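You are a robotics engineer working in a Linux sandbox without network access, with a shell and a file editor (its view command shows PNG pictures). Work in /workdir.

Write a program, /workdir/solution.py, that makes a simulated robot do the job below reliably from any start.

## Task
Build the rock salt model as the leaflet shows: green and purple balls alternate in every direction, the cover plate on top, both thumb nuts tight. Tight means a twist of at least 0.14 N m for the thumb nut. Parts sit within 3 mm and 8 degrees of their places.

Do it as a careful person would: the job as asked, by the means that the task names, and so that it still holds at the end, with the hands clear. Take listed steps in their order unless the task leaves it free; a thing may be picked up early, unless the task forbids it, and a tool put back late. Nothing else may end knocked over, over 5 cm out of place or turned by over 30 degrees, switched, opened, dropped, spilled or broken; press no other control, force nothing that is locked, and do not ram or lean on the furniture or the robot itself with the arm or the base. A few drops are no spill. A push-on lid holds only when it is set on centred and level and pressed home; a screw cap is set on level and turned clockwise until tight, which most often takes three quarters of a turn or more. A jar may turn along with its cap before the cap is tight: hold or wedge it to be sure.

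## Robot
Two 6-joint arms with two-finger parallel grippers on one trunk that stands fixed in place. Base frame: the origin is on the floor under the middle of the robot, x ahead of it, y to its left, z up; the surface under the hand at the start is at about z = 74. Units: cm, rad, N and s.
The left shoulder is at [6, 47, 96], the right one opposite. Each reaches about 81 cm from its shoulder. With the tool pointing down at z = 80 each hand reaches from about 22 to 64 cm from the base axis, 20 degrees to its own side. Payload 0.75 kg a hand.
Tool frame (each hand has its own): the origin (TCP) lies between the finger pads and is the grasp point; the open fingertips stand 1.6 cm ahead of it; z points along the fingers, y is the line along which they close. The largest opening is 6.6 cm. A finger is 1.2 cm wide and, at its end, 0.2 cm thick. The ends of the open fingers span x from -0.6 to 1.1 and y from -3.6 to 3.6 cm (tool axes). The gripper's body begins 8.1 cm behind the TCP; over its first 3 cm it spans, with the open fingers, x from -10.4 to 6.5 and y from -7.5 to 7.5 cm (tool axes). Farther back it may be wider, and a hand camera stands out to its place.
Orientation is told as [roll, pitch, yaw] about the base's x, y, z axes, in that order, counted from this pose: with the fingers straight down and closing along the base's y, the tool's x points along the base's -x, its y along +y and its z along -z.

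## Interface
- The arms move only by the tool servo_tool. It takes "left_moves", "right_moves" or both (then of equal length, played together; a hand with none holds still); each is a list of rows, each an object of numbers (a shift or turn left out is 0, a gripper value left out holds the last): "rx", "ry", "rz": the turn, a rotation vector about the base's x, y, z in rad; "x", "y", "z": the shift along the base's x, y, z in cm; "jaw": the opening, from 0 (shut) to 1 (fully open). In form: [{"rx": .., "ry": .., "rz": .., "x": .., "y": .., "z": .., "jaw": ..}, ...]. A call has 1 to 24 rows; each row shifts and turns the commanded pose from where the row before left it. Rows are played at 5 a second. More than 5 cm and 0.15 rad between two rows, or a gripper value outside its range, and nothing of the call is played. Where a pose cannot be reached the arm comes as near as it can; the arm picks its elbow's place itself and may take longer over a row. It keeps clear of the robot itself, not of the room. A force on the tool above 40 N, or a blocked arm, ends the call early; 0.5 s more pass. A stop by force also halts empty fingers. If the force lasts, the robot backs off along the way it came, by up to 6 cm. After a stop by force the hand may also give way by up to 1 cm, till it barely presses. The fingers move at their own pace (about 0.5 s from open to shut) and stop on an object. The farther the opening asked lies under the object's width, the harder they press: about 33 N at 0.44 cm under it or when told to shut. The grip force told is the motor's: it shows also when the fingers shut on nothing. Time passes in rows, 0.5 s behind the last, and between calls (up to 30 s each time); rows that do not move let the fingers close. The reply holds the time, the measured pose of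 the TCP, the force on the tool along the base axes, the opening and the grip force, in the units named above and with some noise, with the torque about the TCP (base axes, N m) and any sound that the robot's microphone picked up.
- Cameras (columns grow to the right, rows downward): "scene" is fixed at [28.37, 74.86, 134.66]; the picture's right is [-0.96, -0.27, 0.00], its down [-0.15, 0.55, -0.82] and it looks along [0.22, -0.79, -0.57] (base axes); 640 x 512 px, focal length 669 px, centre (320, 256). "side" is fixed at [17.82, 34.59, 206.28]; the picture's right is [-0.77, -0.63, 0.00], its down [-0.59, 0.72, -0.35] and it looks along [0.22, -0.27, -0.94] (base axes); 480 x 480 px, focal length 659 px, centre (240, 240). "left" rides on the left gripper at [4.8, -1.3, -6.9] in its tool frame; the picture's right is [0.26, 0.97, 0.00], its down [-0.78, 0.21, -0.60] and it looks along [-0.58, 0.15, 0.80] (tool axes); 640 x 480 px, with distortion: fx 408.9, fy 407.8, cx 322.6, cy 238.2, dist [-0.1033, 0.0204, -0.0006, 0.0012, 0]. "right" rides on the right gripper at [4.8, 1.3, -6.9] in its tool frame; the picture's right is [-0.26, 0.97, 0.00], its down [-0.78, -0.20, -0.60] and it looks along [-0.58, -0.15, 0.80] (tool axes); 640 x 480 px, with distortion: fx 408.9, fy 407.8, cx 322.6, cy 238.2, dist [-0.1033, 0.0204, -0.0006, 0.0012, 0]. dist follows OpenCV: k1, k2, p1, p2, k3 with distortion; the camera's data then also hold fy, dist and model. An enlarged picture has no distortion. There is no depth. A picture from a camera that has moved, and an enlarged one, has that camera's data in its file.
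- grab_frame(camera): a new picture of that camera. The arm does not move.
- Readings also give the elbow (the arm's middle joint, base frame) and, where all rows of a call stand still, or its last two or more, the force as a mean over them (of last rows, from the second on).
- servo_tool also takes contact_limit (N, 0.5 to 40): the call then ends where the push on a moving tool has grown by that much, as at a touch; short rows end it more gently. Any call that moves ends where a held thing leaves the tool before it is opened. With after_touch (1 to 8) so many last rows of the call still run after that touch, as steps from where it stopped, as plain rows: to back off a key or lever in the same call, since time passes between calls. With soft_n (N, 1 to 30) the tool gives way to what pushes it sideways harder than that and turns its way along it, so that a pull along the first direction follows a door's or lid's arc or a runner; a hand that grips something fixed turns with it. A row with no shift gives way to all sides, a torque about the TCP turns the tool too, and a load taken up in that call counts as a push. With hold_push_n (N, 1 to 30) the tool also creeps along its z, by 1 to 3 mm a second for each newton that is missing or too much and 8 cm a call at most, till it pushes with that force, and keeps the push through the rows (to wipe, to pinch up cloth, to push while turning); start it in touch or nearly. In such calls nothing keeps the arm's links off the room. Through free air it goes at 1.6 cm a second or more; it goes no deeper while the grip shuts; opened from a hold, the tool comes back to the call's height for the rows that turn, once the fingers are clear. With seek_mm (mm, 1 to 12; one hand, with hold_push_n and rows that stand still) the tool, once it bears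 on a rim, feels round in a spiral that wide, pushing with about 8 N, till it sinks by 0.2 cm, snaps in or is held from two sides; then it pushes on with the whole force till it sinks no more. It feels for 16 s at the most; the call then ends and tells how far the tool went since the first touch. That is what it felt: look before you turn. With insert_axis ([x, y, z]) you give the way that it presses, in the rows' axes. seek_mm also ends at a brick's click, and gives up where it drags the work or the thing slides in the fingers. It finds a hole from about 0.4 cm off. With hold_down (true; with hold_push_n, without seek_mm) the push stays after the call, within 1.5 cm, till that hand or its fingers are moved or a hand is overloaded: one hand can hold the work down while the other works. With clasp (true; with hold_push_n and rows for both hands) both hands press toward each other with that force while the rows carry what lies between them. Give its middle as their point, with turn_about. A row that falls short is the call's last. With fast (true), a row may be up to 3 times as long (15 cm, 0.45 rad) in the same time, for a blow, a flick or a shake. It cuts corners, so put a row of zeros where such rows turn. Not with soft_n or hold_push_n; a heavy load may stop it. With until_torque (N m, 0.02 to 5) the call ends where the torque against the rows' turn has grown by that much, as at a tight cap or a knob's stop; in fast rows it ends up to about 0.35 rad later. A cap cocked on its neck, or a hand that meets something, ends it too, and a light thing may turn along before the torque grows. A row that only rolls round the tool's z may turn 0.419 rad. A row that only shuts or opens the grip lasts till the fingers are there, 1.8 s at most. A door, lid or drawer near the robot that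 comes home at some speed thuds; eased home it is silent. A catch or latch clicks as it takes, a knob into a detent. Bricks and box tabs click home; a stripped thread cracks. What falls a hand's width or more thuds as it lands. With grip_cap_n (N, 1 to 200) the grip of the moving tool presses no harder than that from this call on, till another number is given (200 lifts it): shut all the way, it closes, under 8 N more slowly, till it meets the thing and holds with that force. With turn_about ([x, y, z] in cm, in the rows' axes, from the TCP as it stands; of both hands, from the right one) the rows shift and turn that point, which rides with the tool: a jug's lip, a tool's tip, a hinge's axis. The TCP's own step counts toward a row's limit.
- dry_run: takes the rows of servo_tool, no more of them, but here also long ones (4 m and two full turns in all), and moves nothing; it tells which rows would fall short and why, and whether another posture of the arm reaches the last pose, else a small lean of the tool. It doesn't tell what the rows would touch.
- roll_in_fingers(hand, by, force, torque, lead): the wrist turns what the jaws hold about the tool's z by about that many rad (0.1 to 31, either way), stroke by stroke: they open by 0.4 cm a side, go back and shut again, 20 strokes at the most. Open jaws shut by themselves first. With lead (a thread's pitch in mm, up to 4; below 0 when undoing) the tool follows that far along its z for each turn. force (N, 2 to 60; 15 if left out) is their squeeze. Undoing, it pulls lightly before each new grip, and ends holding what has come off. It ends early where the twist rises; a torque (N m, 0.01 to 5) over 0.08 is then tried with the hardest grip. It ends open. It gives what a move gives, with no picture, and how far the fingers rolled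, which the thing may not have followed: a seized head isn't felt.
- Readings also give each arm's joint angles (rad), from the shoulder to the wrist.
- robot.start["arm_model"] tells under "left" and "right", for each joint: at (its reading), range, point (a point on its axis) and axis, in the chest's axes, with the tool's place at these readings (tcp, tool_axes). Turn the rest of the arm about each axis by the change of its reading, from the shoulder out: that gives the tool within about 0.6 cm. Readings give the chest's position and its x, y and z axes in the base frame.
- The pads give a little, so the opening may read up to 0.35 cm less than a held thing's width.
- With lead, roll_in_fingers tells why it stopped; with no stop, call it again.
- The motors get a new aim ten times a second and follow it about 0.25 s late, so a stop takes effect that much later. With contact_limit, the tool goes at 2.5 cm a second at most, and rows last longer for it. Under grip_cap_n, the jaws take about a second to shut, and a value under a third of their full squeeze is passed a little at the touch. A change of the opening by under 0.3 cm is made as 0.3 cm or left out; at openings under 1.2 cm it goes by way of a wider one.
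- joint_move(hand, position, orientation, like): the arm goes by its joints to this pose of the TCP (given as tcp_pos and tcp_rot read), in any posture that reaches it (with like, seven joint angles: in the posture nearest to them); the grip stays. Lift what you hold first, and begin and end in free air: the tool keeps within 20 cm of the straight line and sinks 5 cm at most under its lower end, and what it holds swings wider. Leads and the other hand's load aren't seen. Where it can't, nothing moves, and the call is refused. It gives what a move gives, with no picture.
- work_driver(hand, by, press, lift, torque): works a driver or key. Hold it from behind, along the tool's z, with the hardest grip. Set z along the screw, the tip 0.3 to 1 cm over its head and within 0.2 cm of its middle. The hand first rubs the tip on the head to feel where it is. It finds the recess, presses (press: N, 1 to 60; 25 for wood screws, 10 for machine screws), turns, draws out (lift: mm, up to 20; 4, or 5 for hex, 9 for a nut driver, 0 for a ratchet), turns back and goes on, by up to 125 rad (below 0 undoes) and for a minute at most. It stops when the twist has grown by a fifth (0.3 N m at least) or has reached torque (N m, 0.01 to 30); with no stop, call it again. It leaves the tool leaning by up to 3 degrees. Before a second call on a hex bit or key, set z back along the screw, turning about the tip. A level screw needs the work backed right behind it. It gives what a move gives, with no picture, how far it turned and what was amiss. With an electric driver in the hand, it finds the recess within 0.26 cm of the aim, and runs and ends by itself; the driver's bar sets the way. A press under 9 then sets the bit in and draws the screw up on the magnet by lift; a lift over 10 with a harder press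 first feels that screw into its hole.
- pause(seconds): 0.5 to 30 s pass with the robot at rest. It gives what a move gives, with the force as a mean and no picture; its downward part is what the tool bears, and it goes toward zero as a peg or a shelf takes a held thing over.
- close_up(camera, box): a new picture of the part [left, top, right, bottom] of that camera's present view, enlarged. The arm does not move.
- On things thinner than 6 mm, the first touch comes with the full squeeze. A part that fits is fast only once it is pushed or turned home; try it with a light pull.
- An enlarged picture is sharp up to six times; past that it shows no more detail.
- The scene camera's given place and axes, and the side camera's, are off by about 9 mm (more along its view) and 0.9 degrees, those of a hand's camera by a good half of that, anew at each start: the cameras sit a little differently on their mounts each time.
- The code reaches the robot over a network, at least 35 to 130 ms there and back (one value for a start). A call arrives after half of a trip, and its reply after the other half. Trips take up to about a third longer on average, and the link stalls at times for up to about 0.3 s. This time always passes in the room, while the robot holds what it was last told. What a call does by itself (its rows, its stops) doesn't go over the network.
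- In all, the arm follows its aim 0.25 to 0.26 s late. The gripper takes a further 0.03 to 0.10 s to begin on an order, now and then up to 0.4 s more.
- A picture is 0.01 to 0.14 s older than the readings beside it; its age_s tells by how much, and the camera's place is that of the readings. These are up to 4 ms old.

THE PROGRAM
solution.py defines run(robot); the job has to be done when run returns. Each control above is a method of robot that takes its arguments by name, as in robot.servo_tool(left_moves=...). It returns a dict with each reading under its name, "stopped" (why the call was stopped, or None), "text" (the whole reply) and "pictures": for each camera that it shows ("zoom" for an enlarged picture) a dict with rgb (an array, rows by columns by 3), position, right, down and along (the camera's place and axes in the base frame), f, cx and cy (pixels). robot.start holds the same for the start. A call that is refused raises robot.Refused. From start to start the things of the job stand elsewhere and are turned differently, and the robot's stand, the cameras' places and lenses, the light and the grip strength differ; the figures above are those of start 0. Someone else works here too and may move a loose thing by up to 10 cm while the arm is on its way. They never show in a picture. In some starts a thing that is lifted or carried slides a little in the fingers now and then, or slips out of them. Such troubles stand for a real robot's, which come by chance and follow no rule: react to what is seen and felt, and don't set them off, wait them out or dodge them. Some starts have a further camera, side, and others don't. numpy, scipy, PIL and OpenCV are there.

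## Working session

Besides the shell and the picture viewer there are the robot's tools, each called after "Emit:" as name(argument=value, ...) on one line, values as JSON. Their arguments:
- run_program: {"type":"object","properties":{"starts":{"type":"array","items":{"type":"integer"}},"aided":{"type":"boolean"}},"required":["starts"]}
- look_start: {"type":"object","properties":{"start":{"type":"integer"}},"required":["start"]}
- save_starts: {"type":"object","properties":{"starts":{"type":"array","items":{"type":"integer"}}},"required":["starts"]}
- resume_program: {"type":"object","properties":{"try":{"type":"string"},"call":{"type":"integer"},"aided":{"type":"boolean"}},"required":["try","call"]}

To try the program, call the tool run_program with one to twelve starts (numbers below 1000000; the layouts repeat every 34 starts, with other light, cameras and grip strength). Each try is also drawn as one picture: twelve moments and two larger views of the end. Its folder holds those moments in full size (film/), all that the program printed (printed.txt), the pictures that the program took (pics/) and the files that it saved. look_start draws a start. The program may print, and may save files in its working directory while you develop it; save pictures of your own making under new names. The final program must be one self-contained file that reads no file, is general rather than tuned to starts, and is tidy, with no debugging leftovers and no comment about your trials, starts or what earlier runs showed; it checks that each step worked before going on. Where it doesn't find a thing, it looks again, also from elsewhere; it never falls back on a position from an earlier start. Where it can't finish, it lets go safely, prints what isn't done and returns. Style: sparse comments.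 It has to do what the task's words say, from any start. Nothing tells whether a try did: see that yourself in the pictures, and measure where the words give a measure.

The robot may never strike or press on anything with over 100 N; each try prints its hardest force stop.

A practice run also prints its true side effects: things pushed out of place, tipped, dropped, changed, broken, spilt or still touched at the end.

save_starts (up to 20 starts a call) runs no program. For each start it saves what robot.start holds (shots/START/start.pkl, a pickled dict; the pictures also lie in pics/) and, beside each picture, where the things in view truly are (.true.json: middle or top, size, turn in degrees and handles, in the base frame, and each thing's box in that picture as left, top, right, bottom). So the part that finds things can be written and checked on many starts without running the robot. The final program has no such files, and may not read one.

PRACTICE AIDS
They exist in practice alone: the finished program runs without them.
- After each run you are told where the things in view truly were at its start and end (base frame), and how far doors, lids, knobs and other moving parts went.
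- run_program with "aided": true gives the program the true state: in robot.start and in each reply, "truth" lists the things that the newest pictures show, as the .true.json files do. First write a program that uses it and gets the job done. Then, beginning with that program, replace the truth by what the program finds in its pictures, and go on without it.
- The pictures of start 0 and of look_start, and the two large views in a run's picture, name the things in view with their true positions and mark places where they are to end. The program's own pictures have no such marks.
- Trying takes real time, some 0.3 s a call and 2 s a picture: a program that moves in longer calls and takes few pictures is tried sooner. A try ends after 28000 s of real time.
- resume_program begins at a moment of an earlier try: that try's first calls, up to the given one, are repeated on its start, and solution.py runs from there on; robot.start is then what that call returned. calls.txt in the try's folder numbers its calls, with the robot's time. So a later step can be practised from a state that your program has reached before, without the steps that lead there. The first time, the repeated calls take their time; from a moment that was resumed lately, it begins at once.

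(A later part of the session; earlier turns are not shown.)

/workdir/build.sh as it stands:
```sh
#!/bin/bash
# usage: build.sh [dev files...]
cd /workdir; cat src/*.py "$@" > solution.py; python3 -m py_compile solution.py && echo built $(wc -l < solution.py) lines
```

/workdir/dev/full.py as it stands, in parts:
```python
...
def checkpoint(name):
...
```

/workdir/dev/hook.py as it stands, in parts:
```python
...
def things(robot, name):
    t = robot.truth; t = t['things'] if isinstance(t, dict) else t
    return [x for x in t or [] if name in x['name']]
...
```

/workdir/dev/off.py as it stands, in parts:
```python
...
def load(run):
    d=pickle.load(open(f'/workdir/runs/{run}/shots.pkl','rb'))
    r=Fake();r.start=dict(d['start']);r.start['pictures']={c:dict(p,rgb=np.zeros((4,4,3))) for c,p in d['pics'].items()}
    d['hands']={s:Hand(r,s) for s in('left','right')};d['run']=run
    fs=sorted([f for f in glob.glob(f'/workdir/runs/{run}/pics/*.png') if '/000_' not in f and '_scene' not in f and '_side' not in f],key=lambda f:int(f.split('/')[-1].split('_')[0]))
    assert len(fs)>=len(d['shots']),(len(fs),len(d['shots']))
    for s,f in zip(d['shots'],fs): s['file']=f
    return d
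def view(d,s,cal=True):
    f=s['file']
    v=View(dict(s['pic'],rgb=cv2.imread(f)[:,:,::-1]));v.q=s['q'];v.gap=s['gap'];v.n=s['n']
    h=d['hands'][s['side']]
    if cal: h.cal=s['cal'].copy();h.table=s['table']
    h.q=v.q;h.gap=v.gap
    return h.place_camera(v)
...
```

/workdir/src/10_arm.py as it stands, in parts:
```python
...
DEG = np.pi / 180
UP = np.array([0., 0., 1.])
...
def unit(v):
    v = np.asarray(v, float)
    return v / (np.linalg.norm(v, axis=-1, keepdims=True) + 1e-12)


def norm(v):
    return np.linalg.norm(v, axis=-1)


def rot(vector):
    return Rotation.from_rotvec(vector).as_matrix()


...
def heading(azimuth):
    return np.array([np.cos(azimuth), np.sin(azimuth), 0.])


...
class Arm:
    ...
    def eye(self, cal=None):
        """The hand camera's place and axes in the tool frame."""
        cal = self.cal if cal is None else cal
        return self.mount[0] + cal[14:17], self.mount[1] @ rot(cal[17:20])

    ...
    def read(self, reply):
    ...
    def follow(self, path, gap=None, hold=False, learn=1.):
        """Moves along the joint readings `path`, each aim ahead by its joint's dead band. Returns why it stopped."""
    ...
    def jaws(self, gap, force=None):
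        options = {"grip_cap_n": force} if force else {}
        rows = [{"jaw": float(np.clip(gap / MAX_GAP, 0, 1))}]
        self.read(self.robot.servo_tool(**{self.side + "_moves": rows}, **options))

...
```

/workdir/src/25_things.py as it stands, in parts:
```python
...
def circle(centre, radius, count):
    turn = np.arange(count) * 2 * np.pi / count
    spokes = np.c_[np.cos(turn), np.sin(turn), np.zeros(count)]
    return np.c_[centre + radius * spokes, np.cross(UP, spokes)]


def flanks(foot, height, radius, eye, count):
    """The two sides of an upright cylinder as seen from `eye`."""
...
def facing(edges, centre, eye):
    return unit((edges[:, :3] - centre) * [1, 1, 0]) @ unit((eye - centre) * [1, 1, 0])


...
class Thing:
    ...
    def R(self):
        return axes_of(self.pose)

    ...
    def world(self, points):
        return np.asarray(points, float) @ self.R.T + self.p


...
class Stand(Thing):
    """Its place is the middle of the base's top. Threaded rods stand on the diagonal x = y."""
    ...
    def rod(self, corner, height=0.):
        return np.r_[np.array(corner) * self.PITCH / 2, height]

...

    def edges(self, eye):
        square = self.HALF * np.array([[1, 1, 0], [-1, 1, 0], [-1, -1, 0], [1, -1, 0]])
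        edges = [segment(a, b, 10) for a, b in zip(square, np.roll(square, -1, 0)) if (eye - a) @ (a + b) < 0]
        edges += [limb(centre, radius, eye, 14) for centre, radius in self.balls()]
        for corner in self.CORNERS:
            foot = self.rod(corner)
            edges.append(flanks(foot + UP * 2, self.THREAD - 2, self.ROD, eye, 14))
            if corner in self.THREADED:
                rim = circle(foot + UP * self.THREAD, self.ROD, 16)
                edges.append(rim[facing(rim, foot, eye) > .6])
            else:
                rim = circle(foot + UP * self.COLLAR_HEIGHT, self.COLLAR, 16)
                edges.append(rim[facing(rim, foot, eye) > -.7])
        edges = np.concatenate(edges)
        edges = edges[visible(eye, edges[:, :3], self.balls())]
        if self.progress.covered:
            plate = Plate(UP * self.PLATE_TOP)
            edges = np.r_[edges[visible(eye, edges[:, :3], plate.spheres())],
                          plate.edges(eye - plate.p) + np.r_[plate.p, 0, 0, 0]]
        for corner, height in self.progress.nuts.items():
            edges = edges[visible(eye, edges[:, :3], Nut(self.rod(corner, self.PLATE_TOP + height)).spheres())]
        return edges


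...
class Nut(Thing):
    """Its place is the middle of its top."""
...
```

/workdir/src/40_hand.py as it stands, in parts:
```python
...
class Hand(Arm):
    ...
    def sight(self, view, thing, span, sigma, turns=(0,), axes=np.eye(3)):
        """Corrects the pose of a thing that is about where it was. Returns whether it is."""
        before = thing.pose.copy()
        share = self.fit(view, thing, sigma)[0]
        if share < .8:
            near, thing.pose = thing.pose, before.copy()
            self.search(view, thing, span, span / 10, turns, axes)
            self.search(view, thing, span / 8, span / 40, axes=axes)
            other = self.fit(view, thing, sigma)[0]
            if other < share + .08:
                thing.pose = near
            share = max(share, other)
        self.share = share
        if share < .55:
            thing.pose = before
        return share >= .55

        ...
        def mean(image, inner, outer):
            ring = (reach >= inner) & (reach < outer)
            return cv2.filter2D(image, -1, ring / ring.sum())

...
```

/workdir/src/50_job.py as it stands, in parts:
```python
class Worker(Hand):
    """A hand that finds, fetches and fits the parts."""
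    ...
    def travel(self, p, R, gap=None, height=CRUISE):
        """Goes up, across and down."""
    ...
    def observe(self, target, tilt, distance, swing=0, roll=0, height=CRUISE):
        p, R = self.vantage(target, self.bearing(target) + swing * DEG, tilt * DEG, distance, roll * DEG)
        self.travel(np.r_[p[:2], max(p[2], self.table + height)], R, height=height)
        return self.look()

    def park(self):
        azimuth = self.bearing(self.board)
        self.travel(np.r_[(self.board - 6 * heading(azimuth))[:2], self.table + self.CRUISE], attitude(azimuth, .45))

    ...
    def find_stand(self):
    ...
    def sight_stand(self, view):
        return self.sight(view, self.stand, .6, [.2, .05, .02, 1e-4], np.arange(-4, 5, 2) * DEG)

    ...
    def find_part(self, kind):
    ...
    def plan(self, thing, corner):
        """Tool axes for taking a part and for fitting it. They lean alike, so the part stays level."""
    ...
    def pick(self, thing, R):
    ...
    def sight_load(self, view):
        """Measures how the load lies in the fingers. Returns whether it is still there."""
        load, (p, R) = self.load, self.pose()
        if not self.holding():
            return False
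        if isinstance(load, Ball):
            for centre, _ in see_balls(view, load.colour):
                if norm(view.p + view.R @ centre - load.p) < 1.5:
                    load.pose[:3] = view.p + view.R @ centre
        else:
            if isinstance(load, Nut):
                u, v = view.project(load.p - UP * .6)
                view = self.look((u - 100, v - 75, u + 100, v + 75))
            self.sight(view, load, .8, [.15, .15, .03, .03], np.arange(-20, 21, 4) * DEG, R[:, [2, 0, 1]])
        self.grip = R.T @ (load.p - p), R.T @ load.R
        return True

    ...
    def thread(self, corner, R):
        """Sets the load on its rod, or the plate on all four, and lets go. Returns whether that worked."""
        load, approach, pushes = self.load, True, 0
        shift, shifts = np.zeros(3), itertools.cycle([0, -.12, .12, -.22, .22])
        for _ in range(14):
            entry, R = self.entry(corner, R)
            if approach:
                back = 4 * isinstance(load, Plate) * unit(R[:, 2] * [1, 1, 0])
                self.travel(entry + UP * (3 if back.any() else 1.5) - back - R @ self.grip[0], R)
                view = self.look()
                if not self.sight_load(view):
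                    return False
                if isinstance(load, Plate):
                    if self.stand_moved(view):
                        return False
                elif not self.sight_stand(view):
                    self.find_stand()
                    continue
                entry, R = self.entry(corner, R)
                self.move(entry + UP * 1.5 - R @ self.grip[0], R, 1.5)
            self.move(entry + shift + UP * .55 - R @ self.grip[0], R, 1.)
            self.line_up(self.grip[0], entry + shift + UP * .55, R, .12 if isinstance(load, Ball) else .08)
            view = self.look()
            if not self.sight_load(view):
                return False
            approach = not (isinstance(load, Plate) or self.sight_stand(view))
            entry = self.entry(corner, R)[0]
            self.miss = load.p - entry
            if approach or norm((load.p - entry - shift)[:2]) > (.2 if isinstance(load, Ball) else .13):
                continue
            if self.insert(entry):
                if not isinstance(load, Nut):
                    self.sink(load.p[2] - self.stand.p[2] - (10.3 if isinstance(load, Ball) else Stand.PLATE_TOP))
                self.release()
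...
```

```bash
cd /workdir; cp -r src dev/src_048; python3 - <<'E'
import re
def sub(f,a,b):
    s=open(f).read(); assert s.count(a)==1,(f,a,s.count(a)); open(f,'w').write(s.replace(a,b))
f='src/25_things.py'
s=open(f).read()
i=s.index('    def edges(self, eye):\n        radius, middle = self.width / 2')
s=s[:i]+'''    def edges(self, eye):
        radius = self.width / 2
        edges = [flanks(-UP * self.BAND, self.BAND - self.CHAMFER, radius, eye, 6),
                 flanks(-UP * self.under, .3, self.BOSS, eye, 4)]
        for depth, size, side in (0, radius - self.CHAMFER, 1), (self.BAND, radius, -1), (self.under, self.BOSS, -1):
            rim, shows = circle(-UP * depth, size, 32), np.sign(side * (eye[2] + depth))
            edges.append(rim[-shows * facing(rim, np.zeros(3), eye) > .3])
            if shows > 0 and size < radius:
                edges.append(circle(-UP * depth, self.HOLE, 20))
        edges = np.concatenate(edges)
        for depth, size in (self.BAND, radius), (self.under, self.BOSS):
            rays = eye - edges[:, :3]
            way = (-depth - edges[:, 2:3]) / (rays[:, 2:] + 1e-9)
            edges = edges[(way[:, 0] < 1e-6) | (way[:, 0] > 1) | (norm((edges[:, :3] + way * rays)[:, :2]) > size + .15)]
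        return edges
'''
open(f,'w').write(s)
sub(f,'''                rim = circle(foot + UP * self.THREAD, self.ROD, 16)
''','''                rim = circle(foot + UP * self.THREAD, self.ROD, 16)
                edges.append(flanks(foot + UP * self.THREAD, 1., self.ROD, eye, 5))
''')
f='src/50_job.py'
sub(f,'''        """Measures how the load lies in the fingers. Returns whether it is still there."""''','''        """Measures how the load lies in the fingers. Returns whether it could."""''')
sub(f,'''            self.sight(view, load, .8, [.15, .15, .03, .03], np.arange(-20, 21, 4) * DEG, R[:, [2, 0, 1]])
''','''            # Seen edge-on, the whole top would fit any one straight edge, so such turns are left out.
            turns = [turn for turn in np.arange(-20, 21, 4) * DEG
                     if rot(R[:, 1] * turn) @ load.R[:, 2] @ unit(view.p - load.p) > .1]
            if not self.sight(view, load, .8, [.15, .15, .03, .03], turns, R[:, [2, 0, 1]]):
                return False
''')
sub(f,'''        load, approach, pushes = self.load, True, 0
''','''        load, approach, found, pushes = self.load, True, False, 0
''')
sub(f,'''                elif not self.sight_stand(view):
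                    self.find_stand()
                    continue
''','''                elif not (self.sight_stand(view) or found):
                    self.find_stand()
                    found = True
                    continue
''')
sub(f,'''            approach = not (isinstance(load, Plate) or self.sight_stand(view))''','''            approach = not (isinstance(load, Plate) or self.sight_stand(view) or found)''')
E
cat > dev/q3.py <<'E'
exec(open('dev/off.py').read())
new=dict(globals());old={}
exec(''.join(open(f).read() for f in sorted(glob.glob('/workdir/dev/src_048/*.py'))),old)
import re
def state(d,n):
    k=max(x for x in d['states'] if x<=n);return pickle.loads(d['states'][k]) if 0 else pickle.loads(d['states'][k])
for run in sys.argv[1:]:
    d=load(run);out=[]
    log=open(f'runs/{run}/log.txt').read()
    for s in d['shots']:
        if s['tag'] not in('strokes','tighten','nip_up','thread') or s['n']<300: continue
        st=state(d,s['n']);v=view(d,s);h=d['hands'][s['side']]
        if st['name']=='tighten':
            if s['n']%5: continue
            m=[x for x in re.findall(r'#(\d+) . [Ld] h ([\d.]+)',log) if int(x[0])>=s['n']]
            if not m: continue
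            c=st['args'][0];r=[]
            for g in(old,new):
                p=g['Progress']();p.__dict__.update(pickle.loads(pickle.dumps(st['progress'])));p.nuts[c]=float(m[0][1])
                pose=st['hands'][s['side']]['stand'] if not out or out[-1][0]!=s['side'] else last
                S=g['Stand'](pose[:3],pose[3],p);h.load=None
                h.sight(v,S,.6,[.2,.05,.02,1e-4],np.arange(-4,5,2)*DEG);q1=h.share
                N=g['Nut'](S.world(S.rod(c,S.PLATE_TOP+p.nuts[c])))
                h.sight(v,N,.4,[.06,.1,1e-4,1e-4],axes=np.eye(3)[:,[2,0,1]])
                r.append(np.r_[q1,h.share,N.p,N.p[2]-S.p[2]])
            last=S.pose.copy();out.append((s['side'],r))
    a=np.array([r for _,r in out]);print(run,len(a),'old',a[:,0,:2].mean(0),a[:,0,:2].min(0),'new',a[:,1,:2].mean(0),a[:,1,:2].min(0),'diff',(a[:,1]-a[:,0])[:,2:].mean(0)*10,np.abs(a[:,1]-a[:,0])[:,2:].max(0)*10)
E
python3 dev/q3.py 048_start222 048_start205 048_start213 048_start231
```

```text
048_start222 13 old [0.67 0.86] [0.54 0.8 ] new [0.69 0.86] [0.58 0.8 ] diff [ 0.04  0.   -0.01 -0.02] [0.62 0.15 0.19 0.29]
048_start205 16 old [0.94 0.89] [0.8  0.34] new [0.94 0.89] [0.83 0.27] diff [ 0.15 -0.02 -0.07 -0.01] [2.19 0.65 0.95 0.02]
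048_start213 13 old [0.9 0.9] [0.81 0.81] new [0.89 0.9 ] [0.79 0.81] diff [ 0.03  0.04 -0.02  0.01] [0.11 0.11 0.04 0.08]
048_start231 17 old [0.94 0.87] [0.8  0.28] new [0.94 0.88] [0.79 0.28] diff [ 0.02  0.03 -0.02 -0.01] [0.04 0.1  0.06 0.03]
```

```bash
cd /workdir; sed -i 's/        if share < .55:\n            thing.pose = before/X/' src/40_hand.py; python3 - <<'E'
f='src/40_hand.py';s=open(f).read()
a='''        if share < .55:
            thing.pose = before
        return share >= .55'''
assert a in s
open(f,'w').write(s.replace(a,a.replace('.55','.5')))
E
cat dev/resume.py dev/mkres.py; cat > dev/e30.py <<'E'

Worker.mark = lambda s: None
checkpoint('mark')
def truth_nuts(robot):
    robot.grab_frame(camera='scene')
    return [(t['centre'], t['yaw'], t['tilt']) for t in things(robot, 'nut')]
def fasten(hands, corner):
    left, right = hands
    if right.progress.tight: return
    right.progress.tight.append(0)
    robot = right.robot
    rng = np.random.default_rng(int(right.cal[0] * 1e7) % 1000)
    for c in Stand.THREADED:
        nut = right.find_part(Nut)
        if not nut: break
        take, fit = right.plan(nut, c)
        if not right.pick(nut, take): continue
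        entry, R = right.entry(c, fit)
        paths = []
        right.follow = lambda path, *a, **k: paths.append(path)
        right.travel(entry + UP * 1.5 - R @ right.grip[0], R)
        del right.follow
        k = rng.integers(2, 12) if rng.random() < .75 else rng.integers(12, len(paths[0]))
        right.follow(paths[0][:k]); at = right.pose()[0]
        right.jaws(4); right.load = None
        robot.pause(seconds=3)
        right.park()
        log('DROP', k, len(paths[0]), at, truth_nuts(robot))
    right.mark()
    right.progress.tight.clear(); right.progress.tight += Stand.THREADED
    for hand in (right, left):
        hand.tag = 'dropscan'
        for reach, inward in itertools.product((62, 45), (42, 20, 62, 0)):
            place = hand.shoulder + reach * heading(-hand.sign * inward * DEG)
            hand.observe(np.r_[place[:2], hand.table + 2], 12, 27)
        hand.park()
        hand.tag = 'dropnear'
        for p, _, _ in truth_nuts(robot):
            if norm(p - hand.shoulder) < 80 and p[2] > 73:
                hand.observe(np.array(p), 32, 18, height=16)
        hand.park()
E
./build.sh dev/hook.py dev/full.py dev/e30.py
```

```text
import base64
def prepare(hands):
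    for h in hands:
        if h.side not in ST['hands']: continue
        st = dict(ST['hands'][h.side]); pose = st.pop('stand'); balls = st.pop('balls')
        h.stand = Stand(pose[:3], pose[3], h.progress); h.balls = [Ball(c, p) for c, p in balls]
        h.read(NOW); h.goal = h.q
        h.__dict__.update(st)
    hands[0].progress.__dict__.update(ST['progress'])
_run2 = run
def run(robot):
    global ST, NOW
    saved = pickle.loads(base64.b64decode(SAVED)); NOW = robot.start
    ST = saved[min(saved, key=lambda t: abs(t - NOW['time_s']))]
    class Shell:
        start = dict(ST['start'], pictures={c: dict(p, rgb=np.zeros((4, 4, 3))) for c, p in ST['pics'].items()})
        def __getattr__(s, name): return getattr(robot, name)
    Tap.first = ST['n']
    _run2(Shell())
# usage: mkres.py RUN:CALL ...  -> dev/st.py ; build with dev/hook.py dev/full.py dev/st.py dev/resume.py
import sys,pickle,re,base64,numpy as np
out={}
for arg in sys.argv[1:]:
    run,n,*m=arg.split(':');n=int(n)
    d=pickle.load(open(f'/workdir/runs/{run}/shots.pkl','rb'))
    if 'states' in d:
        st=pickle.loads(d['states'][int(m[0]) if m else n])
        if m:
            for side,h in st['hands'].items():
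                for k in ('q','goal','drag','gap'): h.pop(k)
    else:
        log=open(f'/workdir/runs/{run}/log.txt').read().split('\n');hands={}
        log=[l for l in log if (m:=re.match(r'\s*#(\d+)',l)) and int(m.group(1))<=n]
        for side in ('left','right'):
            s=[s for s in d['shots'] if s['side']==side and s['n']<=n][-1]
            l=[x for x in log if side[0]+' sight_stand True' in x][-1]
            p=[float(x) for x in l.split('[')[-1].strip(']\n ').split()]
            hands[side]=dict(cal=s['cal'],table=s['table'],stand=np.r_[p,0,0],balls=[],board=np.array([47,20 if side=='left' else -20,77.]))
        stacks={c:(['green','purple','green'] if c[0]==c[1] else ['purple','green','purple']) for c in [(1,1),(-1,-1),(-1,1),(1,-1)]}
        st=dict(progress=dict(stacks=stacks,covered=True),hands=hands)
    t=float(open(f'/workdir/runs/{run}/calls.txt').read().split('\n')[n-1].split()[1])
    out[t]=dict(st,n=n,start={k:v for k,v in d['start'].items() if k not in('truth','text')},pics={c:d['pics'][c] for c in('left','right')})
open('/workdir/dev/st.py','w').write('\n\nSAVED = %r\n'%base64.b64encode(pickle.dumps(out)))
built 1593 lines
```

Emit:
run_program(starts=[205,222,302,305,308,311,314,317,320,323,326,329], aided=true)

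```text
start 205: the program ran to its end; ended at 716 s after 476 calls; force stops 0; side effects: none; picture: runs/049_start205/film.png
truly, at the start (base frame, cm): sodium ball middle [56.1, -21.9, 76.3], turned -99.0 degrees; sodium ball middle [49.1, -26.8, 76.3], turned -99.0 degrees; chloride ball middle [55.2, -27.8, 77.2], turned -99.0 degrees; chloride ball middle [57.1, -15.9, 77.2], turned -99.0 degrees; sodium ball middle [51.0, -14.9, 76.3], turned -99.0 degrees; sodium ball middle [46.6, 17.4, 76.3], turned -121.0 degrees; chloride ball middle [50.0, -20.9, 77.2], turned -99.0 degrees; chloride ball middle [49.7, 22.5, 77.2], turned -121.0 degrees; sodium ball middle [41.3, 20.6, 76.3], turned -121.0 degrees; sodium ball middle [44.4, 25.7, 76.3], turned -121.0 degrees; chloride ball middle [52.8, 27.6, 77.2], turned -121.0 degrees; chloride ball middle [47.6, 30.9, 77.2], turned -121.0 degrees; cover plate middle [67.4, -18.9, 76.0], turned -95.0 degrees; thumb nut middle [68.0, -12.5, 75.5], turned 85.0 degrees; thumb nut middle [66.8, -25.2, 75.5], turned 85.0 degrees; peg board middle [47.1, 24.1, 75.1], turned -121.0 degrees
truly, at the end (base frame, cm): sodium ball middle [53.1, -0.7, 83.9], turned -56.0 degrees; sodium ball middle [53.2, -0.7, 77.8], turned -48.0 degrees; chloride ball middle [53.2, -0.6, 80.8], turned -44.0 degrees; chloride ball middle [49.8, -0.7, 83.9], turned -53.0 degrees; sodium ball middle [49.8, -0.7, 80.9], turned -53.0 degrees; sodium ball middle [49.8, 2.7, 83.9], turned -166.0 degrees; chloride ball middle [49.8, -0.7, 77.8], turned -53.0 degrees; chloride ball middle [49.9, 2.7, 80.8], turned -166.0 degrees; sodium ball middle [53.2, 2.6, 80.9], turned -164.0 degrees; sodium ball middle [49.9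, 2.7, 77.8], turned -167.0 degrees; chloride ball middle [53.2, 2.6, 83.9], turned -164.0 degrees; chloride ball middle [53.2, 2.7, 77.8], turned -172.0 degrees; cover plate middle [51.4, 1.0, 86.3], turned 0.0 degrees; thumb nut middle [67.8, -12.5, 75.5], turned 84.0 degrees; thumb nut middle [52.3, -3.9, 76.5], turned 132.0 degrees; peg board middle [52.4, -22.0, 75.1], turned -98.0 degrees
The rock salt model is built.

start 222: the program ran to its end; ended at 639 s after 432 calls; force stops 0; side effects: none; picture: runs/049_start222/film.png
truly, at the start (base frame, cm): sodium ball middle [54.0, -23.4, 76.3], turned -111.0 degrees; sodium ball middle [46.0, -26.8, 76.3], turned -111.0 degrees; chloride ball middle [51.8, -29.0, 77.2], turned -111.0 degrees; chloride ball middle [56.1, -17.8, 77.2], turned -111.0 degrees; sodium ball middle [50.4, -15.6, 76.3], turned -111.0 degrees; sodium ball middle [60.9, 17.7, 76.3], turned -72.0 degrees; chloride ball middle [48.2, -21.2, 77.2], turned -111.0 degrees; chloride ball middle [59.0, 23.4, 77.2], turned -72.0 degrees; sodium ball middle [55.0, 15.8, 76.3], turned -72.0 degrees; sodium ball middle [53.1, 21.5, 76.3], turned -72.0 degrees; chloride ball middle [57.2, 29.1, 77.2], turned -72.0 degrees; chloride ball middle [51.3, 27.2, 77.2], turned -72.0 degrees; cover plate middle [66.7, -19.1, 76.0], turned -93.0 degrees; thumb nut middle [67.1, -12.7, 75.5], turned 87.0 degrees; thumb nut middle [66.3, -25.5, 75.5], turned 87.0 degrees; wash bottle middle [47.5, -40.0, 78.2], turned -99.0 degrees
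truly, at the end (base frame, cm): sodium ball middle [49.8, -0.7, 80.9], turned -64.0 degrees; sodium ball middle [53.1, -0.7, 77.8], turned -62.0 degrees; chloride ball middle [49.8, -0.7, 77.8], turned -52.0 degrees; chloride ball middle [49.8, -0.6, 83.9], turned -64.0 degrees; sodium ball middle [53.2, -0.7, 83.9], turned -66.0 degrees; sodium ball middle [49.9, 2.7, 83.9], turned -112.0 degrees; chloride ball middle [53.2, -0.6, 80.8], turned -67.0 degrees; chloride ball middle [53.1, 2.7, 83.9], turned -115.0 degrees; sodium ball middle [53.2, 2.7, 80.9], turned -114.0 degrees; sodium ball middle [49.8, 2.7, 77.8], turned -115.0 degrees; chloride ball middle [49.9, 2.7, 80.8], turned -117.0 degrees; chloride ball middle [53.1, 2.7, 77.8], turned -115.0 degrees; cover plate middle [51.5, 1.1, 86.3], turned 0.0 degrees; thumb nut middle [67.0, -12.7, 75.5], turned 86.0 degrees; thumb nut middle [66.7, -22.3, 75.5], turned 85.0 degrees; peg board middle [55.3, 23.0, 75.1], turned -73.0 degrees
The rock salt model is built.

start 302: the program ran to its end; ended at 664 s after 449 calls; force stops 0; side effects: none; picture: runs/049_start302/film.png
truly, at the start (base frame, cm): sodium ball middle [43.5, -17.9, 76.3], turned -73.0 degrees; sodium ball middle [39.3, -25.4, 76.3], turned -73.0 degrees; chloride ball middle [45.2, -23.6, 77.2], turned -73.0 degrees; chloride ball middle [41.7, -12.1, 77.2], turned -73.0 degrees; sodium ball middle [35.8, -13.9, 76.3], turned -73.0 degrees; sodium ball middle [56.3, 15.1, 76.3], turned -111.0 degrees; chloride ball middle [37.6, -19.7, 77.2], turned -73.0 degrees; chloride ball middle [58.4, 20.7, 77.2], turned -111.0 degrees; sodium ball middle [50.5, 17.3, 76.3], turned -111.0 degrees; sodium ball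 middle [52.6, 22.9, 76.3], turned -111.0 degrees; chloride ball middle [60.6, 26.3, 77.2], turned -111.0 degrees; chloride ball middle [54.8, 28.5, 77.2], turned -111.0 degrees; cover plate middle [62.2, -18.2, 76.0], turned -89.0 degrees; thumb nut middle [62.1, -11.9, 75.5], turned 91.0 degrees; thumb nut middle [62.3, -24.6, 75.5], turned 91.0 degrees; peg board middle [40.5, -18.8, 75.1], turned -73.0 degrees
truly, at the end (base frame, cm): sodium ball middle [53.1, -0.6, 83.9], turned -36.0 degrees; sodium ball middle [53.2, -0.6, 77.8], turned -58.0 degrees; chloride ball middle [53.2, -0.7, 80.8], turned -19.0 degrees; chloride ball middle [49.8, -0.6, 83.9], turned -29.0 degrees; sodium ball middle [49.8, -0.6, 80.9], turned -30.0 degrees; sodium ball middle [49.8, 2.7, 83.9], turned -147.0 degrees; chloride ball middle [49.8, -0.6, 77.8], turned -28.0 degrees; chloride ball middle [53.1, 2.7, 83.9], turned -155.0 degrees; sodium ball middle [53.1, 2.7, 80.9], turned -157.0 degrees; sodium ball middle [49.9, 2.7, 77.8], turned -156.0 degrees; chloride ball middle [49.8, 2.7, 80.8], turned -157.0 degrees; chloride ball middle [53.2, 2.7, 77.8], turned -158.0 degrees; cover plate middle [51.4, 1.1, 86.3], turned 0.0 degrees; thumb nut middle [62.1, -11.9, 75.5], turned 90.0 degrees; thumb nut middle [62.5, -24.4, 75.5], turned 81.0 degrees; peg board middle [54.8, 22.2, 75.1], turned -112.0 degrees
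The rock salt model is built.

start 305: the program ran to its end; ended at 716 s after 489 calls; force stops 0; side effects: none; picture: runs/049_start305/film.png
truly, at the start (base frame, cm): sodium ball middle [56.0, -22.1, 76.3], turned -77.0 degrees; sodium ball middle [51.4, -29.3, 76.3], turned -77.0 degrees; chloride ball middle [57.4, -27.9, 77.2], turned -77.0 degrees; chloride ball middle [54.7, -16.2, 77.2], turned -77.0 degrees; sodium ball middle [48.6, -17.7, 76.3], turned -77.0 degrees; sodium ball middle [52.0, 16.0, 76.3], turned -112.0 degrees; chloride ball middle [50.0, -23.5, 77.2], turned -77.0 degrees; chloride ball middle [54.2, 21.6, 77.2], turned -112.0 degrees; sodium ball middle [46.3, 18.3, 76.3], turned -112.0 degrees; sodium ball middle [48.5, 23.8, 76.3], turned -112.0 degrees; chloride ball middle [56.5, 27.1, 77.2], turned -112.0 degrees; chloride ball middle [50.7, 29.4, 77.2], turned -112.0 degrees; cover plate middle [67.1, -21.1, 76.0], turned -99.0 degrees; thumb nut middle [68.1, -14.8, 75.5], turned 81.0 degrees; thumb nut middle [66.2, -27.5, 75.5], turned 81.0 degrees; lattice stand middle [51.5, 1.0, 80.9], turned -90.0 degrees
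truly, at the end (base frame, cm): sodium ball middle [53.2, -0.7, 83.9], turned -34.0 degrees; sodium ball middle [53.1, -0.7, 77.8], turned -27.0 degrees; chloride ball middle [53.1, -0.7, 80.8], turned -32.0 degrees; chloride ball middle [49.8, -0.6, 83.9], turned -31.0 degrees; sodium ball middle [49.8, -0.7, 80.9], turned -31.0 degrees; sodium ball middle [49.8, 2.7, 83.9], turned -156.0 degrees; chloride ball middle [49.9, -0.7, 77.8], turned -31.0 degrees; chloride ball middle [53.1, 2.7, 83.9], turned -155.0 degrees; sodium ball middle [53.2, 2.7, 80.9], turned -154.0 degrees; sodium ball middle [49.9, 2.7, 77.8], turned -157.0 degrees; chloride ball middle [49.8, 2.6, 80.8], turned -157.0 degrees; chloride ball middle [53.2, 2.7, 77.8], turned -165.0 degrees; cover plate middle [51.5, 1.0, 86.4], turned 0.0 degrees; thumb nut middle [68.1, -14.8, 75.5], turned 81.0 degrees; thumb nut middle [75.0, -3.7, 74.7], turned 101.0 degrees; peg board middle [50.8, 22.7, 75.1], turned -112.0 degrees
The rock salt model is built.

start 308: the program ran to its end; ended at 704 s after 465 calls; force stops 0; side effects: none; picture: runs/049_start308/film.png
truly, at the start (base frame, cm): sodium ball middle [52.9, -20.7, 76.3], turned -75.0 degrees; sodium ball middle [48.4, -28.1, 76.3], turned -75.0 degrees; chloride ball middle [54.4, -26.5, 77.2], turned -75.0 degrees; chloride ball middle [51.3, -14.9, 77.2], turned -75.0 degrees; sodium ball middle [45.3, -16.6, 76.3], turned -75.0 degrees; sodium ball middle [51.9, 13.9, 76.3], turned -81.0 degrees; chloride ball middle [46.9, -22.3, 77.2], turned -75.0 degrees; chloride ball middle [51.1, 19.9, 77.2], turned -81.0 degrees; sodium ball middle [45.8, 13.0, 76.3], turned -81.0 degrees; sodium ball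 middle [44.9, 18.9, 76.3], turned -81.0 degrees; chloride ball middle [50.2, 25.8, 77.2], turned -81.0 degrees; chloride ball middle [44.0, 24.9, 77.2], turned -81.0 degrees; cover plate middle [64.8, -23.7, 76.0], turned -87.0 degrees; thumb nut middle [64.4, -17.3, 75.5], turned 93.0 degrees; thumb nut middle [65.2, -30.1, 75.5], turned 93.0 degrees; peg board middle [49.9, -21.5, 75.1], turned -75.0 degrees
truly, at the end (base frame, cm): sodium ball middle [53.2, -0.7, 83.9], turned -53.0 degrees; sodium ball middle [53.2, -0.7, 77.8], turned -35.0 degrees; chloride ball middle [53.2, -0.7, 80.8], turned -31.0 degrees; chloride ball middle [49.8, -0.7, 83.9], turned -29.0 degrees; sodium ball middle [49.8, -0.7, 80.9], turned -64.0 degrees; sodium ball middle [49.8, 2.7, 83.9], turned -110.0 degrees; chloride ball middle [49.8, -0.7, 77.8], turned -27.0 degrees; chloride ball middle [53.2, 2.7, 83.9], turned -124.0 degrees; sodium ball middle [53.2, 2.7, 80.9], turned -124.0 degrees; sodium ball middle [49.8, 2.6, 77.8], turned -128.0 degrees; chloride ball middle [49.8, 2.7, 80.8], turned -125.0 degrees; chloride ball middle [53.2, 2.7, 77.8], turned -124.0 degrees; cover plate middle [51.5, 1.0, 86.3], turned 0.0 degrees; thumb nut middle [64.7, -16.2, 75.5], turned 94.0 degrees; thumb nut middle [57.2, -3.2, 76.5], turned 158.0 degrees; peg board middle [49.6, -22.0, 75.1], turned -74.0 degrees
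The rock salt model is built.

start 311: the program ran to its end; ended at 698 s after 469 calls; force stops 0; side effects: none; picture: runs/049_start311/film.png
truly, at the start (base frame, cm): sodium ball middle [50.2, -21.1, 76.3], turned -87.0 degrees; sodium ball middle [44.3, -27.5, 76.3], turned -87.0 degrees; chloride ball middle [50.5, -27.1, 77.2], turned -87.0 degrees; chloride ball middle [49.9, -15.2, 77.2], turned -87.0 degrees; sodium ball middle [43.7, -15.5, 76.3], turned -87.0 degrees; sodium ball middle [56.2, 20.2, 76.3], turned -80.0 degrees; chloride ball middle [44.0, -21.5, 77.2], turned -87.0 degrees; chloride ball middle [55.2, 26.1, 77.2], turned -80.0 degrees; sodium ball middle [50.1, 19.1, 76.3], turned -80.0 degrees; sodium ball middle [49.1, 25.0, 76.3], turned -80.0 degrees; chloride ball middle [54.1, 32.0, 77.2], turned -80.0 degrees; chloride ball middle [48.0, 30.9, 77.2], turned -80.0 degrees; cover plate middle [62.9, -20.5, 76.0], turned -67.0 degrees; thumb nut middle [60.4, -14.6, 75.5], turned 113.0 degrees; thumb nut middle [65.5, -26.3, 75.5], turned 113.0 degrees; wash bottle middle [47.5, -40.0, 78.2], turned -99.0 degrees
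truly, at the end (base frame, cm): sodium ball middle [53.1, -0.7, 83.9], turned -45.0 degrees; sodium ball middle [53.2, -0.7, 77.8], turned -48.0 degrees; chloride ball middle [53.1, -0.7, 80.8], turned -35.0 degrees; chloride ball middle [49.8, -0.6, 83.9], turned -42.0 degrees; sodium ball middle [49.8, -0.7, 80.9], turned -43.0 degrees; sodium ball middle [49.8, 2.7, 83.9], turned -126.0 degrees; chloride ball middle [49.9, -0.7, 77.8], turned -42.0 degrees; chloride ball middle [53.1, 2.7, 83.9], turned -124.0 degrees; sodium ball middle [53.2, 2.7, 80.9], turned -121.0 degrees; sodium ball middle [49.9, 2.7, 77.8], turned -126.0 degrees; chloride ball middle [49.8, 2.7, 80.8], turned -126.0 degrees; chloride ball middle [53.2, 2.7, 77.8], turned -137.0 degrees; cover plate middle [51.4, 1.1, 86.3], turned 0.0 degrees; thumb nut middle [60.3, -14.6, 75.5], turned 113.0 degrees; thumb nut middle [65.5, -26.3, 75.5], turned 112.0 degrees; peg board middle [51.8, 25.8, 75.1], turned -81.0 degrees
The rock salt model is built.

start 314: the program ran to its end; ended at 688 s after 460 calls; force stops 0; side effects: none; picture: runs/049_start314/film.png
truly, at the start (base frame, cm): sodium ball middle [47.2, -21.2, 76.3], turned -63.0 degrees; sodium ball middle [44.4, -29.3, 76.3], turned -63.0 degrees; chloride ball middle [50.0, -26.5, 77.2], turned -63.0 degrees; chloride ball middle [44.5, -15.8, 77.2], turned -63.0 degrees; sodium ball middle [39.0, -18.6, 76.3], turned -63.0 degrees; sodium ball middle [48.7, 15.3, 76.3], turned -126.0 degrees; chloride ball middle [41.7, -24.0, 77.2], turned -63.0 degrees; chloride ball middle [52.3, 20.1, 77.2], turned -126.0 degrees; sodium ball middle [43.7, 18.9, 76.3], turned -126.0 degrees; sodium ball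 middle [47.2, 23.7, 76.3], turned -126.0 degrees; chloride ball middle [55.8, 25.0, 77.2], turned -126.0 degrees; chloride ball middle [50.7, 28.6, 77.2], turned -126.0 degrees; cover plate middle [59.8, -26.0, 76.0], turned -96.0 degrees; thumb nut middle [60.6, -19.6, 75.5], turned 84.0 degrees; thumb nut middle [59.1, -32.3, 75.5], turned 84.0 degrees; lattice stand middle [51.5, 1.0, 80.9], turned -90.0 degrees
truly, at the end (base frame, cm): sodium ball middle [53.2, -0.6, 83.9], turned -20.0 degrees; sodium ball middle [53.2, -0.7, 77.8], turned -20.0 degrees; chloride ball middle [53.1, -0.7, 80.8], turned -19.0 degrees; chloride ball middle [49.9, -0.6, 83.9], turned -16.0 degrees; sodium ball middle [49.8, -0.7, 80.9], turned -16.0 degrees; sodium ball middle [49.8, 2.7, 83.9], turned -169.0 degrees; chloride ball middle [49.9, -0.6, 77.8], turned -15.0 degrees; chloride ball middle [49.9, 2.7, 80.8], turned -169.0 degrees; sodium ball middle [49.8, 2.7, 77.8], turned -169.0 degrees; sodium ball middle [53.2, 2.7, 80.9], turned -176.0 degrees; chloride ball middle [53.1, 2.7, 83.9], turned -169.0 degrees; chloride ball middle [53.2, 2.7, 77.8], turned -176.0 degrees; cover plate middle [51.5, 1.0, 86.3], turned 0.0 degrees; thumb nut middle [60.6, -19.6, 75.5], turned 84.0 degrees; thumb nut middle [50.4, -16.2, 74.7], turned -119.0 degrees; peg board middle [49.1, 22.3, 75.1], turned -126.0 degrees
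The rock salt model is built.

start 317: the program ran to its end; ended at 854 s after 548 calls; force stops 0; side effects: none; picture: runs/049_start317/film.png
truly, at the start (base frame, cm): sodium ball middle [49.5, -20.5, 76.3], turned -61.0 degrees; sodium ball middle [46.9, -28.8, 76.3], turned -61.0 degrees; chloride ball middle [52.4, -25.8, 77.2], turned -61.0 degrees; chloride ball middle [46.6, -15.3, 77.2], turned -61.0 degrees; sodium ball middle [41.2, -18.3, 76.3], turned -61.0 degrees; sodium ball middle [61.7, 15.9, 76.3], turned -72.0 degrees; chloride ball middle [44.0, -23.5, 77.2], turned -61.0 degrees; chloride ball middle [59.8, 21.6, 77.2], turned -72.0 degrees; sodium ball middle [55.8, 14.0, 76.3], turned -72.0 degrees; sodium ball middle [54.0, 19.7, 76.3], turned -72.0 degrees; chloride ball middle [58.0, 27.3, 77.2], turned -72.0 degrees; chloride ball middle [52.1, 25.4, 77.2], turned -72.0 degrees; cover plate middle [65.6, -18.7, 76.0], turned -94.0 degrees; thumb nut middle [66.1, -12.3, 75.5], turned 86.0 degrees; thumb nut middle [65.2, -25.1, 75.5], turned 86.0 degrees; peg board middle [46.8, -22.0, 75.1], turned -61.0 degrees
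truly, at the end (base frame, cm): sodium ball middle [53.2, -0.7, 83.9], turned -15.0 degrees; sodium ball middle [53.2, -0.6, 77.8], turned -25.0 degrees; chloride ball middle [53.2, -0.7, 80.8], turned -17.0 degrees; chloride ball middle [49.8, -0.7, 83.9], turned -14.0 degrees; sodium ball middle [49.9, -0.6, 80.9], turned -15.0 degrees; sodium ball middle [49.8, 2.7, 83.9], turned -117.0 degrees; chloride ball middle [49.8, -0.6, 77.8], turned -15.0 degrees; chloride ball middle [53.2, 2.7, 83.9], turned -115.0 degrees; sodium ball middle [53.2, 2.7, 80.9], turned -102.0 degrees; sodium ball middle [49.8, 2.7, 77.8], turned -117.0 degrees; chloride ball middle [49.9, 2.7, 80.8], turned -117.0 degrees; chloride ball middle [53.2, 2.7, 77.8], turned -114.0 degrees; cover plate middle [51.4, 0.9, 86.3], turned 0.0 degrees; thumb nut middle [66.0, -12.3, 75.5], turned 86.0 degrees; thumb nut middle [65.6, -24.7, 75.5], turned 86.0 degrees; peg board middle [55.8, 21.4, 75.1], turned -74.0 degrees
The rock salt model is built.

start 320: the program ran to its end; ended at 662 s after 437 calls; force stops 0; side effects: none; picture: runs/049_start320/film.png
truly, at the start (base frame, cm): sodium ball middle [50.4, -20.9, 76.3], turned -89.0 degrees; sodium ball middle [44.3, -26.9, 76.3], turned -89.0 degrees; chloride ball middle [50.5, -26.9, 77.2], turned -89.0 degrees; chloride ball middle [50.3, -14.9, 77.2], turned -89.0 degrees; sodium ball middle [44.1, -14.9, 76.3], turned -89.0 degrees; sodium ball middle [49.7, 18.6, 76.3], turned -112.0 degrees; chloride ball middle [44.2, -20.9, 77.2], turned -89.0 degrees; chloride ball middle [52.0, 24.2, 77.2], turned -112.0 degrees; sodium ball middle [44.0, 21.0, 76.3], turned -112.0 degrees; sodium ball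 middle [46.2, 26.5, 76.3], turned -112.0 degrees; chloride ball middle [54.2, 29.8, 77.2], turned -112.0 degrees; chloride ball middle [48.5, 32.1, 77.2], turned -112.0 degrees; cover plate middle [63.8, -21.7, 76.0], turned -75.0 degrees; thumb nut middle [62.2, -15.5, 75.5], turned 105.0 degrees; thumb nut middle [65.5, -27.8, 75.5], turned 105.0 degrees; peg board middle [47.3, -20.9, 75.1], turned -89.0 degrees
truly, at the end (base frame, cm): sodium ball middle [53.2, -0.6, 83.9], turned -49.0 degrees; sodium ball middle [53.2, -0.6, 77.8], turned -36.0 degrees; chloride ball middle [53.2, -0.6, 80.8], turned -49.0 degrees; chloride ball middle [49.9, -0.7, 83.9], turned -44.0 degrees; sodium ball middle [49.8, -0.7, 80.9], turned -42.0 degrees; sodium ball middle [49.8, 2.7, 83.9], turned -152.0 degrees; chloride ball middle [49.9, -0.7, 77.8], turned -43.0 degrees; chloride ball middle [53.2, 2.7, 83.9], turned -154.0 degrees; sodium ball middle [53.2, 2.7, 80.9], turned -165.0 degrees; sodium ball middle [49.8, 2.7, 77.8], turned -158.0 degrees; chloride ball middle [49.9, 2.7, 80.8], turned -156.0 degrees; chloride ball middle [53.2, 2.7, 77.8], turned -165.0 degrees; cover plate middle [51.4, 1.0, 86.3], turned 0.0 degrees; thumb nut middle [62.1, -15.4, 75.5], turned 105.0 degrees; thumb nut middle [52.5, -2.2, 76.9], turned 158.0 degrees; peg board middle [47.0, -21.3, 75.1], turned -89.0 degrees
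The rock salt model is built.

start 323: the program ran to its end; ended at 684 s after 460 calls; force stops 0; side effects: none; picture: runs/049_start323/film.png
truly, at the start (base frame, cm): sodium ball middle [48.7, -21.2, 76.3], turned -71.0 degrees; sodium ball middle [44.8, -28.9, 76.3], turned -71.0 degrees; chloride ball middle [50.7, -26.9, 77.2], turned -71.0 degrees; chloride ball middle [46.8, -15.5, 77.2], turned -71.0 degrees; sodium ball middle [40.9, -17.6, 76.3], turned -71.0 degrees; sodium ball middle [47.8, 20.2, 76.3], turned -59.0 degrees; chloride ball middle [42.9, -23.2, 77.2], turned -71.0 degrees; chloride ball middle [44.7, 25.4, 77.2], turned -59.0 degrees; sodium ball middle [42.5, 17.0, 76.3], turned -59.0 degrees; sodium ball middle [39.4, 22.2, 76.3], turned -59.0 degrees; chloride ball middle [41.6, 30.5, 77.2], turned -59.0 degrees; chloride ball middle [36.3, 27.3, 77.2], turned -59.0 degrees; cover plate middle [62.4, -16.7, 76.0], turned -85.0 degrees; thumb nut middle [61.8, -10.3, 75.5], turned 95.0 degrees; thumb nut middle [62.9, -23.0, 75.5], turned 95.0 degrees; peg board middle [45.8, -22.2, 75.1], turned -71.0 degrees
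truly, at the end (base frame, cm): sodium ball middle [53.1, -0.7, 83.9], turned -27.0 degrees; sodium ball middle [53.2, -0.6, 77.8], turned -21.0 degrees; chloride ball middle [53.2, -0.6, 80.8], turned -18.0 degrees; chloride ball middle [49.8, -0.7, 83.9], turned -24.0 degrees; sodium ball middle [49.8, -0.7, 80.9], turned -24.0 degrees; sodium ball middle [49.8, 2.7, 83.9], turned -105.0 degrees; chloride ball middle [49.8, -0.7, 77.8], turned -24.0 degrees; chloride ball middle [53.1, 2.7, 83.9], turned -102.0 degrees; sodium ball middle [53.2, 2.7, 80.9], turned -102.0 degrees; sodium ball middle [49.9, 2.7, 77.8], turned -108.0 degrees; chloride ball middle [49.8, 2.7, 80.8], turned -118.0 degrees; chloride ball middle [53.1, 2.7, 77.8], turned -101.0 degrees; cover plate middle [51.5, 1.0, 86.3], turned 0.0 degrees; thumb nut middle [61.7, -10.3, 75.5], turned 94.0 degrees; thumb nut middle [62.4, -21.3, 75.5], turned 98.0 degrees; peg board middle [42.0, 24.0, 75.1], turned -59.0 degrees
The rock salt model is built.

start 326: the program ran to its end; ended at 687 s after 443 calls; force stops 0; side effects: none; picture: runs/049_start326/film.png
truly, at the start (base frame, cm): sodium ball middle [48.6, -22.7, 76.3], turned -82.0 degrees; sodium ball middle [43.3, -29.6, 76.3], turned -82.0 degrees; chloride ball middle [49.4, -28.7, 77.2], turned -82.0 degrees; chloride ball middle [47.7, -16.8, 77.2], turned -82.0 degrees; sodium ball middle [41.6, -17.7, 76.3], turned -82.0 degrees; sodium ball middle [46.7, 14.0, 76.3], turned -86.0 degrees; chloride ball middle [42.4, -23.6, 77.2], turned -82.0 degrees; chloride ball middle [46.3, 20.0, 77.2], turned -86.0 degrees; sodium ball middle [40.5, 13.6, 76.3], turned -86.0 degrees; sodium ball middle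 [40.1, 19.6, 76.3], turned -86.0 degrees; chloride ball middle [46.0, 26.0, 77.2], turned -86.0 degrees; chloride ball middle [39.8, 25.6, 77.2], turned -86.0 degrees; cover plate middle [58.2, -17.2, 76.0], turned -91.0 degrees; thumb nut middle [58.3, -10.8, 75.5], turned 89.0 degrees; thumb nut middle [58.1, -23.6, 75.5], turned 89.0 degrees; peg board middle [45.5, -23.2, 75.1], turned -82.0 degrees
truly, at the end (base frame, cm): sodium ball middle [53.2, -0.7, 83.9], turned -37.0 degrees; sodium ball middle [53.2, -0.7, 77.8], turned -31.0 degrees; chloride ball middle [53.2, -0.7, 80.8], turned -27.0 degrees; chloride ball middle [49.8, -0.7, 83.9], turned -35.0 degrees; sodium ball middle [49.8, -0.7, 80.9], turned -36.0 degrees; sodium ball middle [49.8, 2.7, 83.9], turned -130.0 degrees; chloride ball middle [49.8, -0.7, 77.8], turned -44.0 degrees; chloride ball middle [53.1, 2.7, 83.9], turned -131.0 degrees; sodium ball middle [53.2, 2.7, 80.9], turned -128.0 degrees; sodium ball middle [49.8, 2.6, 77.8], turned -132.0 degrees; chloride ball middle [49.8, 2.7, 80.8], turned -131.0 degrees; chloride ball middle [53.2, 2.7, 77.8], turned -128.0 degrees; cover plate middle [51.4, 1.0, 86.3], turned 0.0 degrees; thumb nut middle [58.1, -10.1, 75.5], turned 90.0 degrees; thumb nut middle [54.3, -3.7, 76.5], turned 131.0 degrees; peg board middle [45.2, -23.9, 75.1], turned -81.0 degrees
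The rock salt model is built.

start 329: the program ran to its end; ended at 678 s after 445 calls; force stops 0; side effects: none; picture: runs/049_start329/film.png
truly, at the start (base frame, cm): sodium ball middle [56.5, -16.9, 76.3], turned -81.0 degrees; sodium ball middle [51.3, -23.7, 76.3], turned -81.0 degrees; chloride ball middle [57.5, -22.8, 77.2], turned -81.0 degrees; chloride ball middle [55.6, -10.9, 77.2], turned -81.0 degrees; sodium ball middle [49.5, -11.9, 76.3], turned -81.0 degrees; sodium ball middle [49.4, 12.5, 76.3], turned -85.0 degrees; chloride ball middle [50.4, -17.8, 77.2], turned -81.0 degrees; chloride ball middle [48.9, 18.5, 77.2], turned -85.0 degrees; sodium ball middle [43.2, 12.0, 76.3], turned -85.0 degrees; sodium ball middle [42.7, 18.0, 76.3], turned -85.0 degrees; chloride ball middle [48.4, 24.5, 77.2], turned -85.0 degrees; chloride ball middle [42.2, 23.9, 77.2], turned -85.0 degrees; cover plate middle [68.2, -23.0, 76.0], turned -100.0 degrees; thumb nut middle [69.3, -16.7, 75.5], turned 80.0 degrees; thumb nut middle [67.1, -29.4, 75.5], turned 80.0 degrees; peg board middle [45.8, 18.2, 75.1], turned -85.0 degrees
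truly, at the end (base frame, cm): sodium ball middle [53.1, -0.7, 83.9], turned -39.0 degrees; sodium ball middle [53.2, -0.6, 77.8], turned -34.0 degrees; chloride ball middle [53.2, -0.7, 80.9], turned -45.0 degrees; chloride ball middle [49.9, -0.6, 83.9], turned -64.0 degrees; sodium ball middle [49.8, -0.7, 80.9], turned -34.0 degrees; sodium ball middle [49.8, 2.7, 83.9], turned -120.0 degrees; chloride ball middle [49.9, -0.6, 77.8], turned -34.0 degrees; chloride ball middle [53.1, 2.7, 83.9], turned -127.0 degrees; sodium ball middle [53.2, 2.7, 80.9], turned -126.0 degrees; sodium ball middle [49.9, 2.7, 77.8], turned -127.0 degrees; chloride ball middle [49.8, 2.7, 80.8], turned -128.0 degrees; chloride ball middle [53.2, 2.8, 77.8], turned -128.0 degrees; cover plate middle [51.5, 1.0, 86.3], turned 0.0 degrees; thumb nut middle [69.2, -16.7, 75.5], turned 80.0 degrees; thumb nut middle [67.9, -28.8, 75.5], turned 80.0 degrees; peg board middle [45.3, 18.7, 75.1], turned -86.0 degrees
The rock salt model is built.
```

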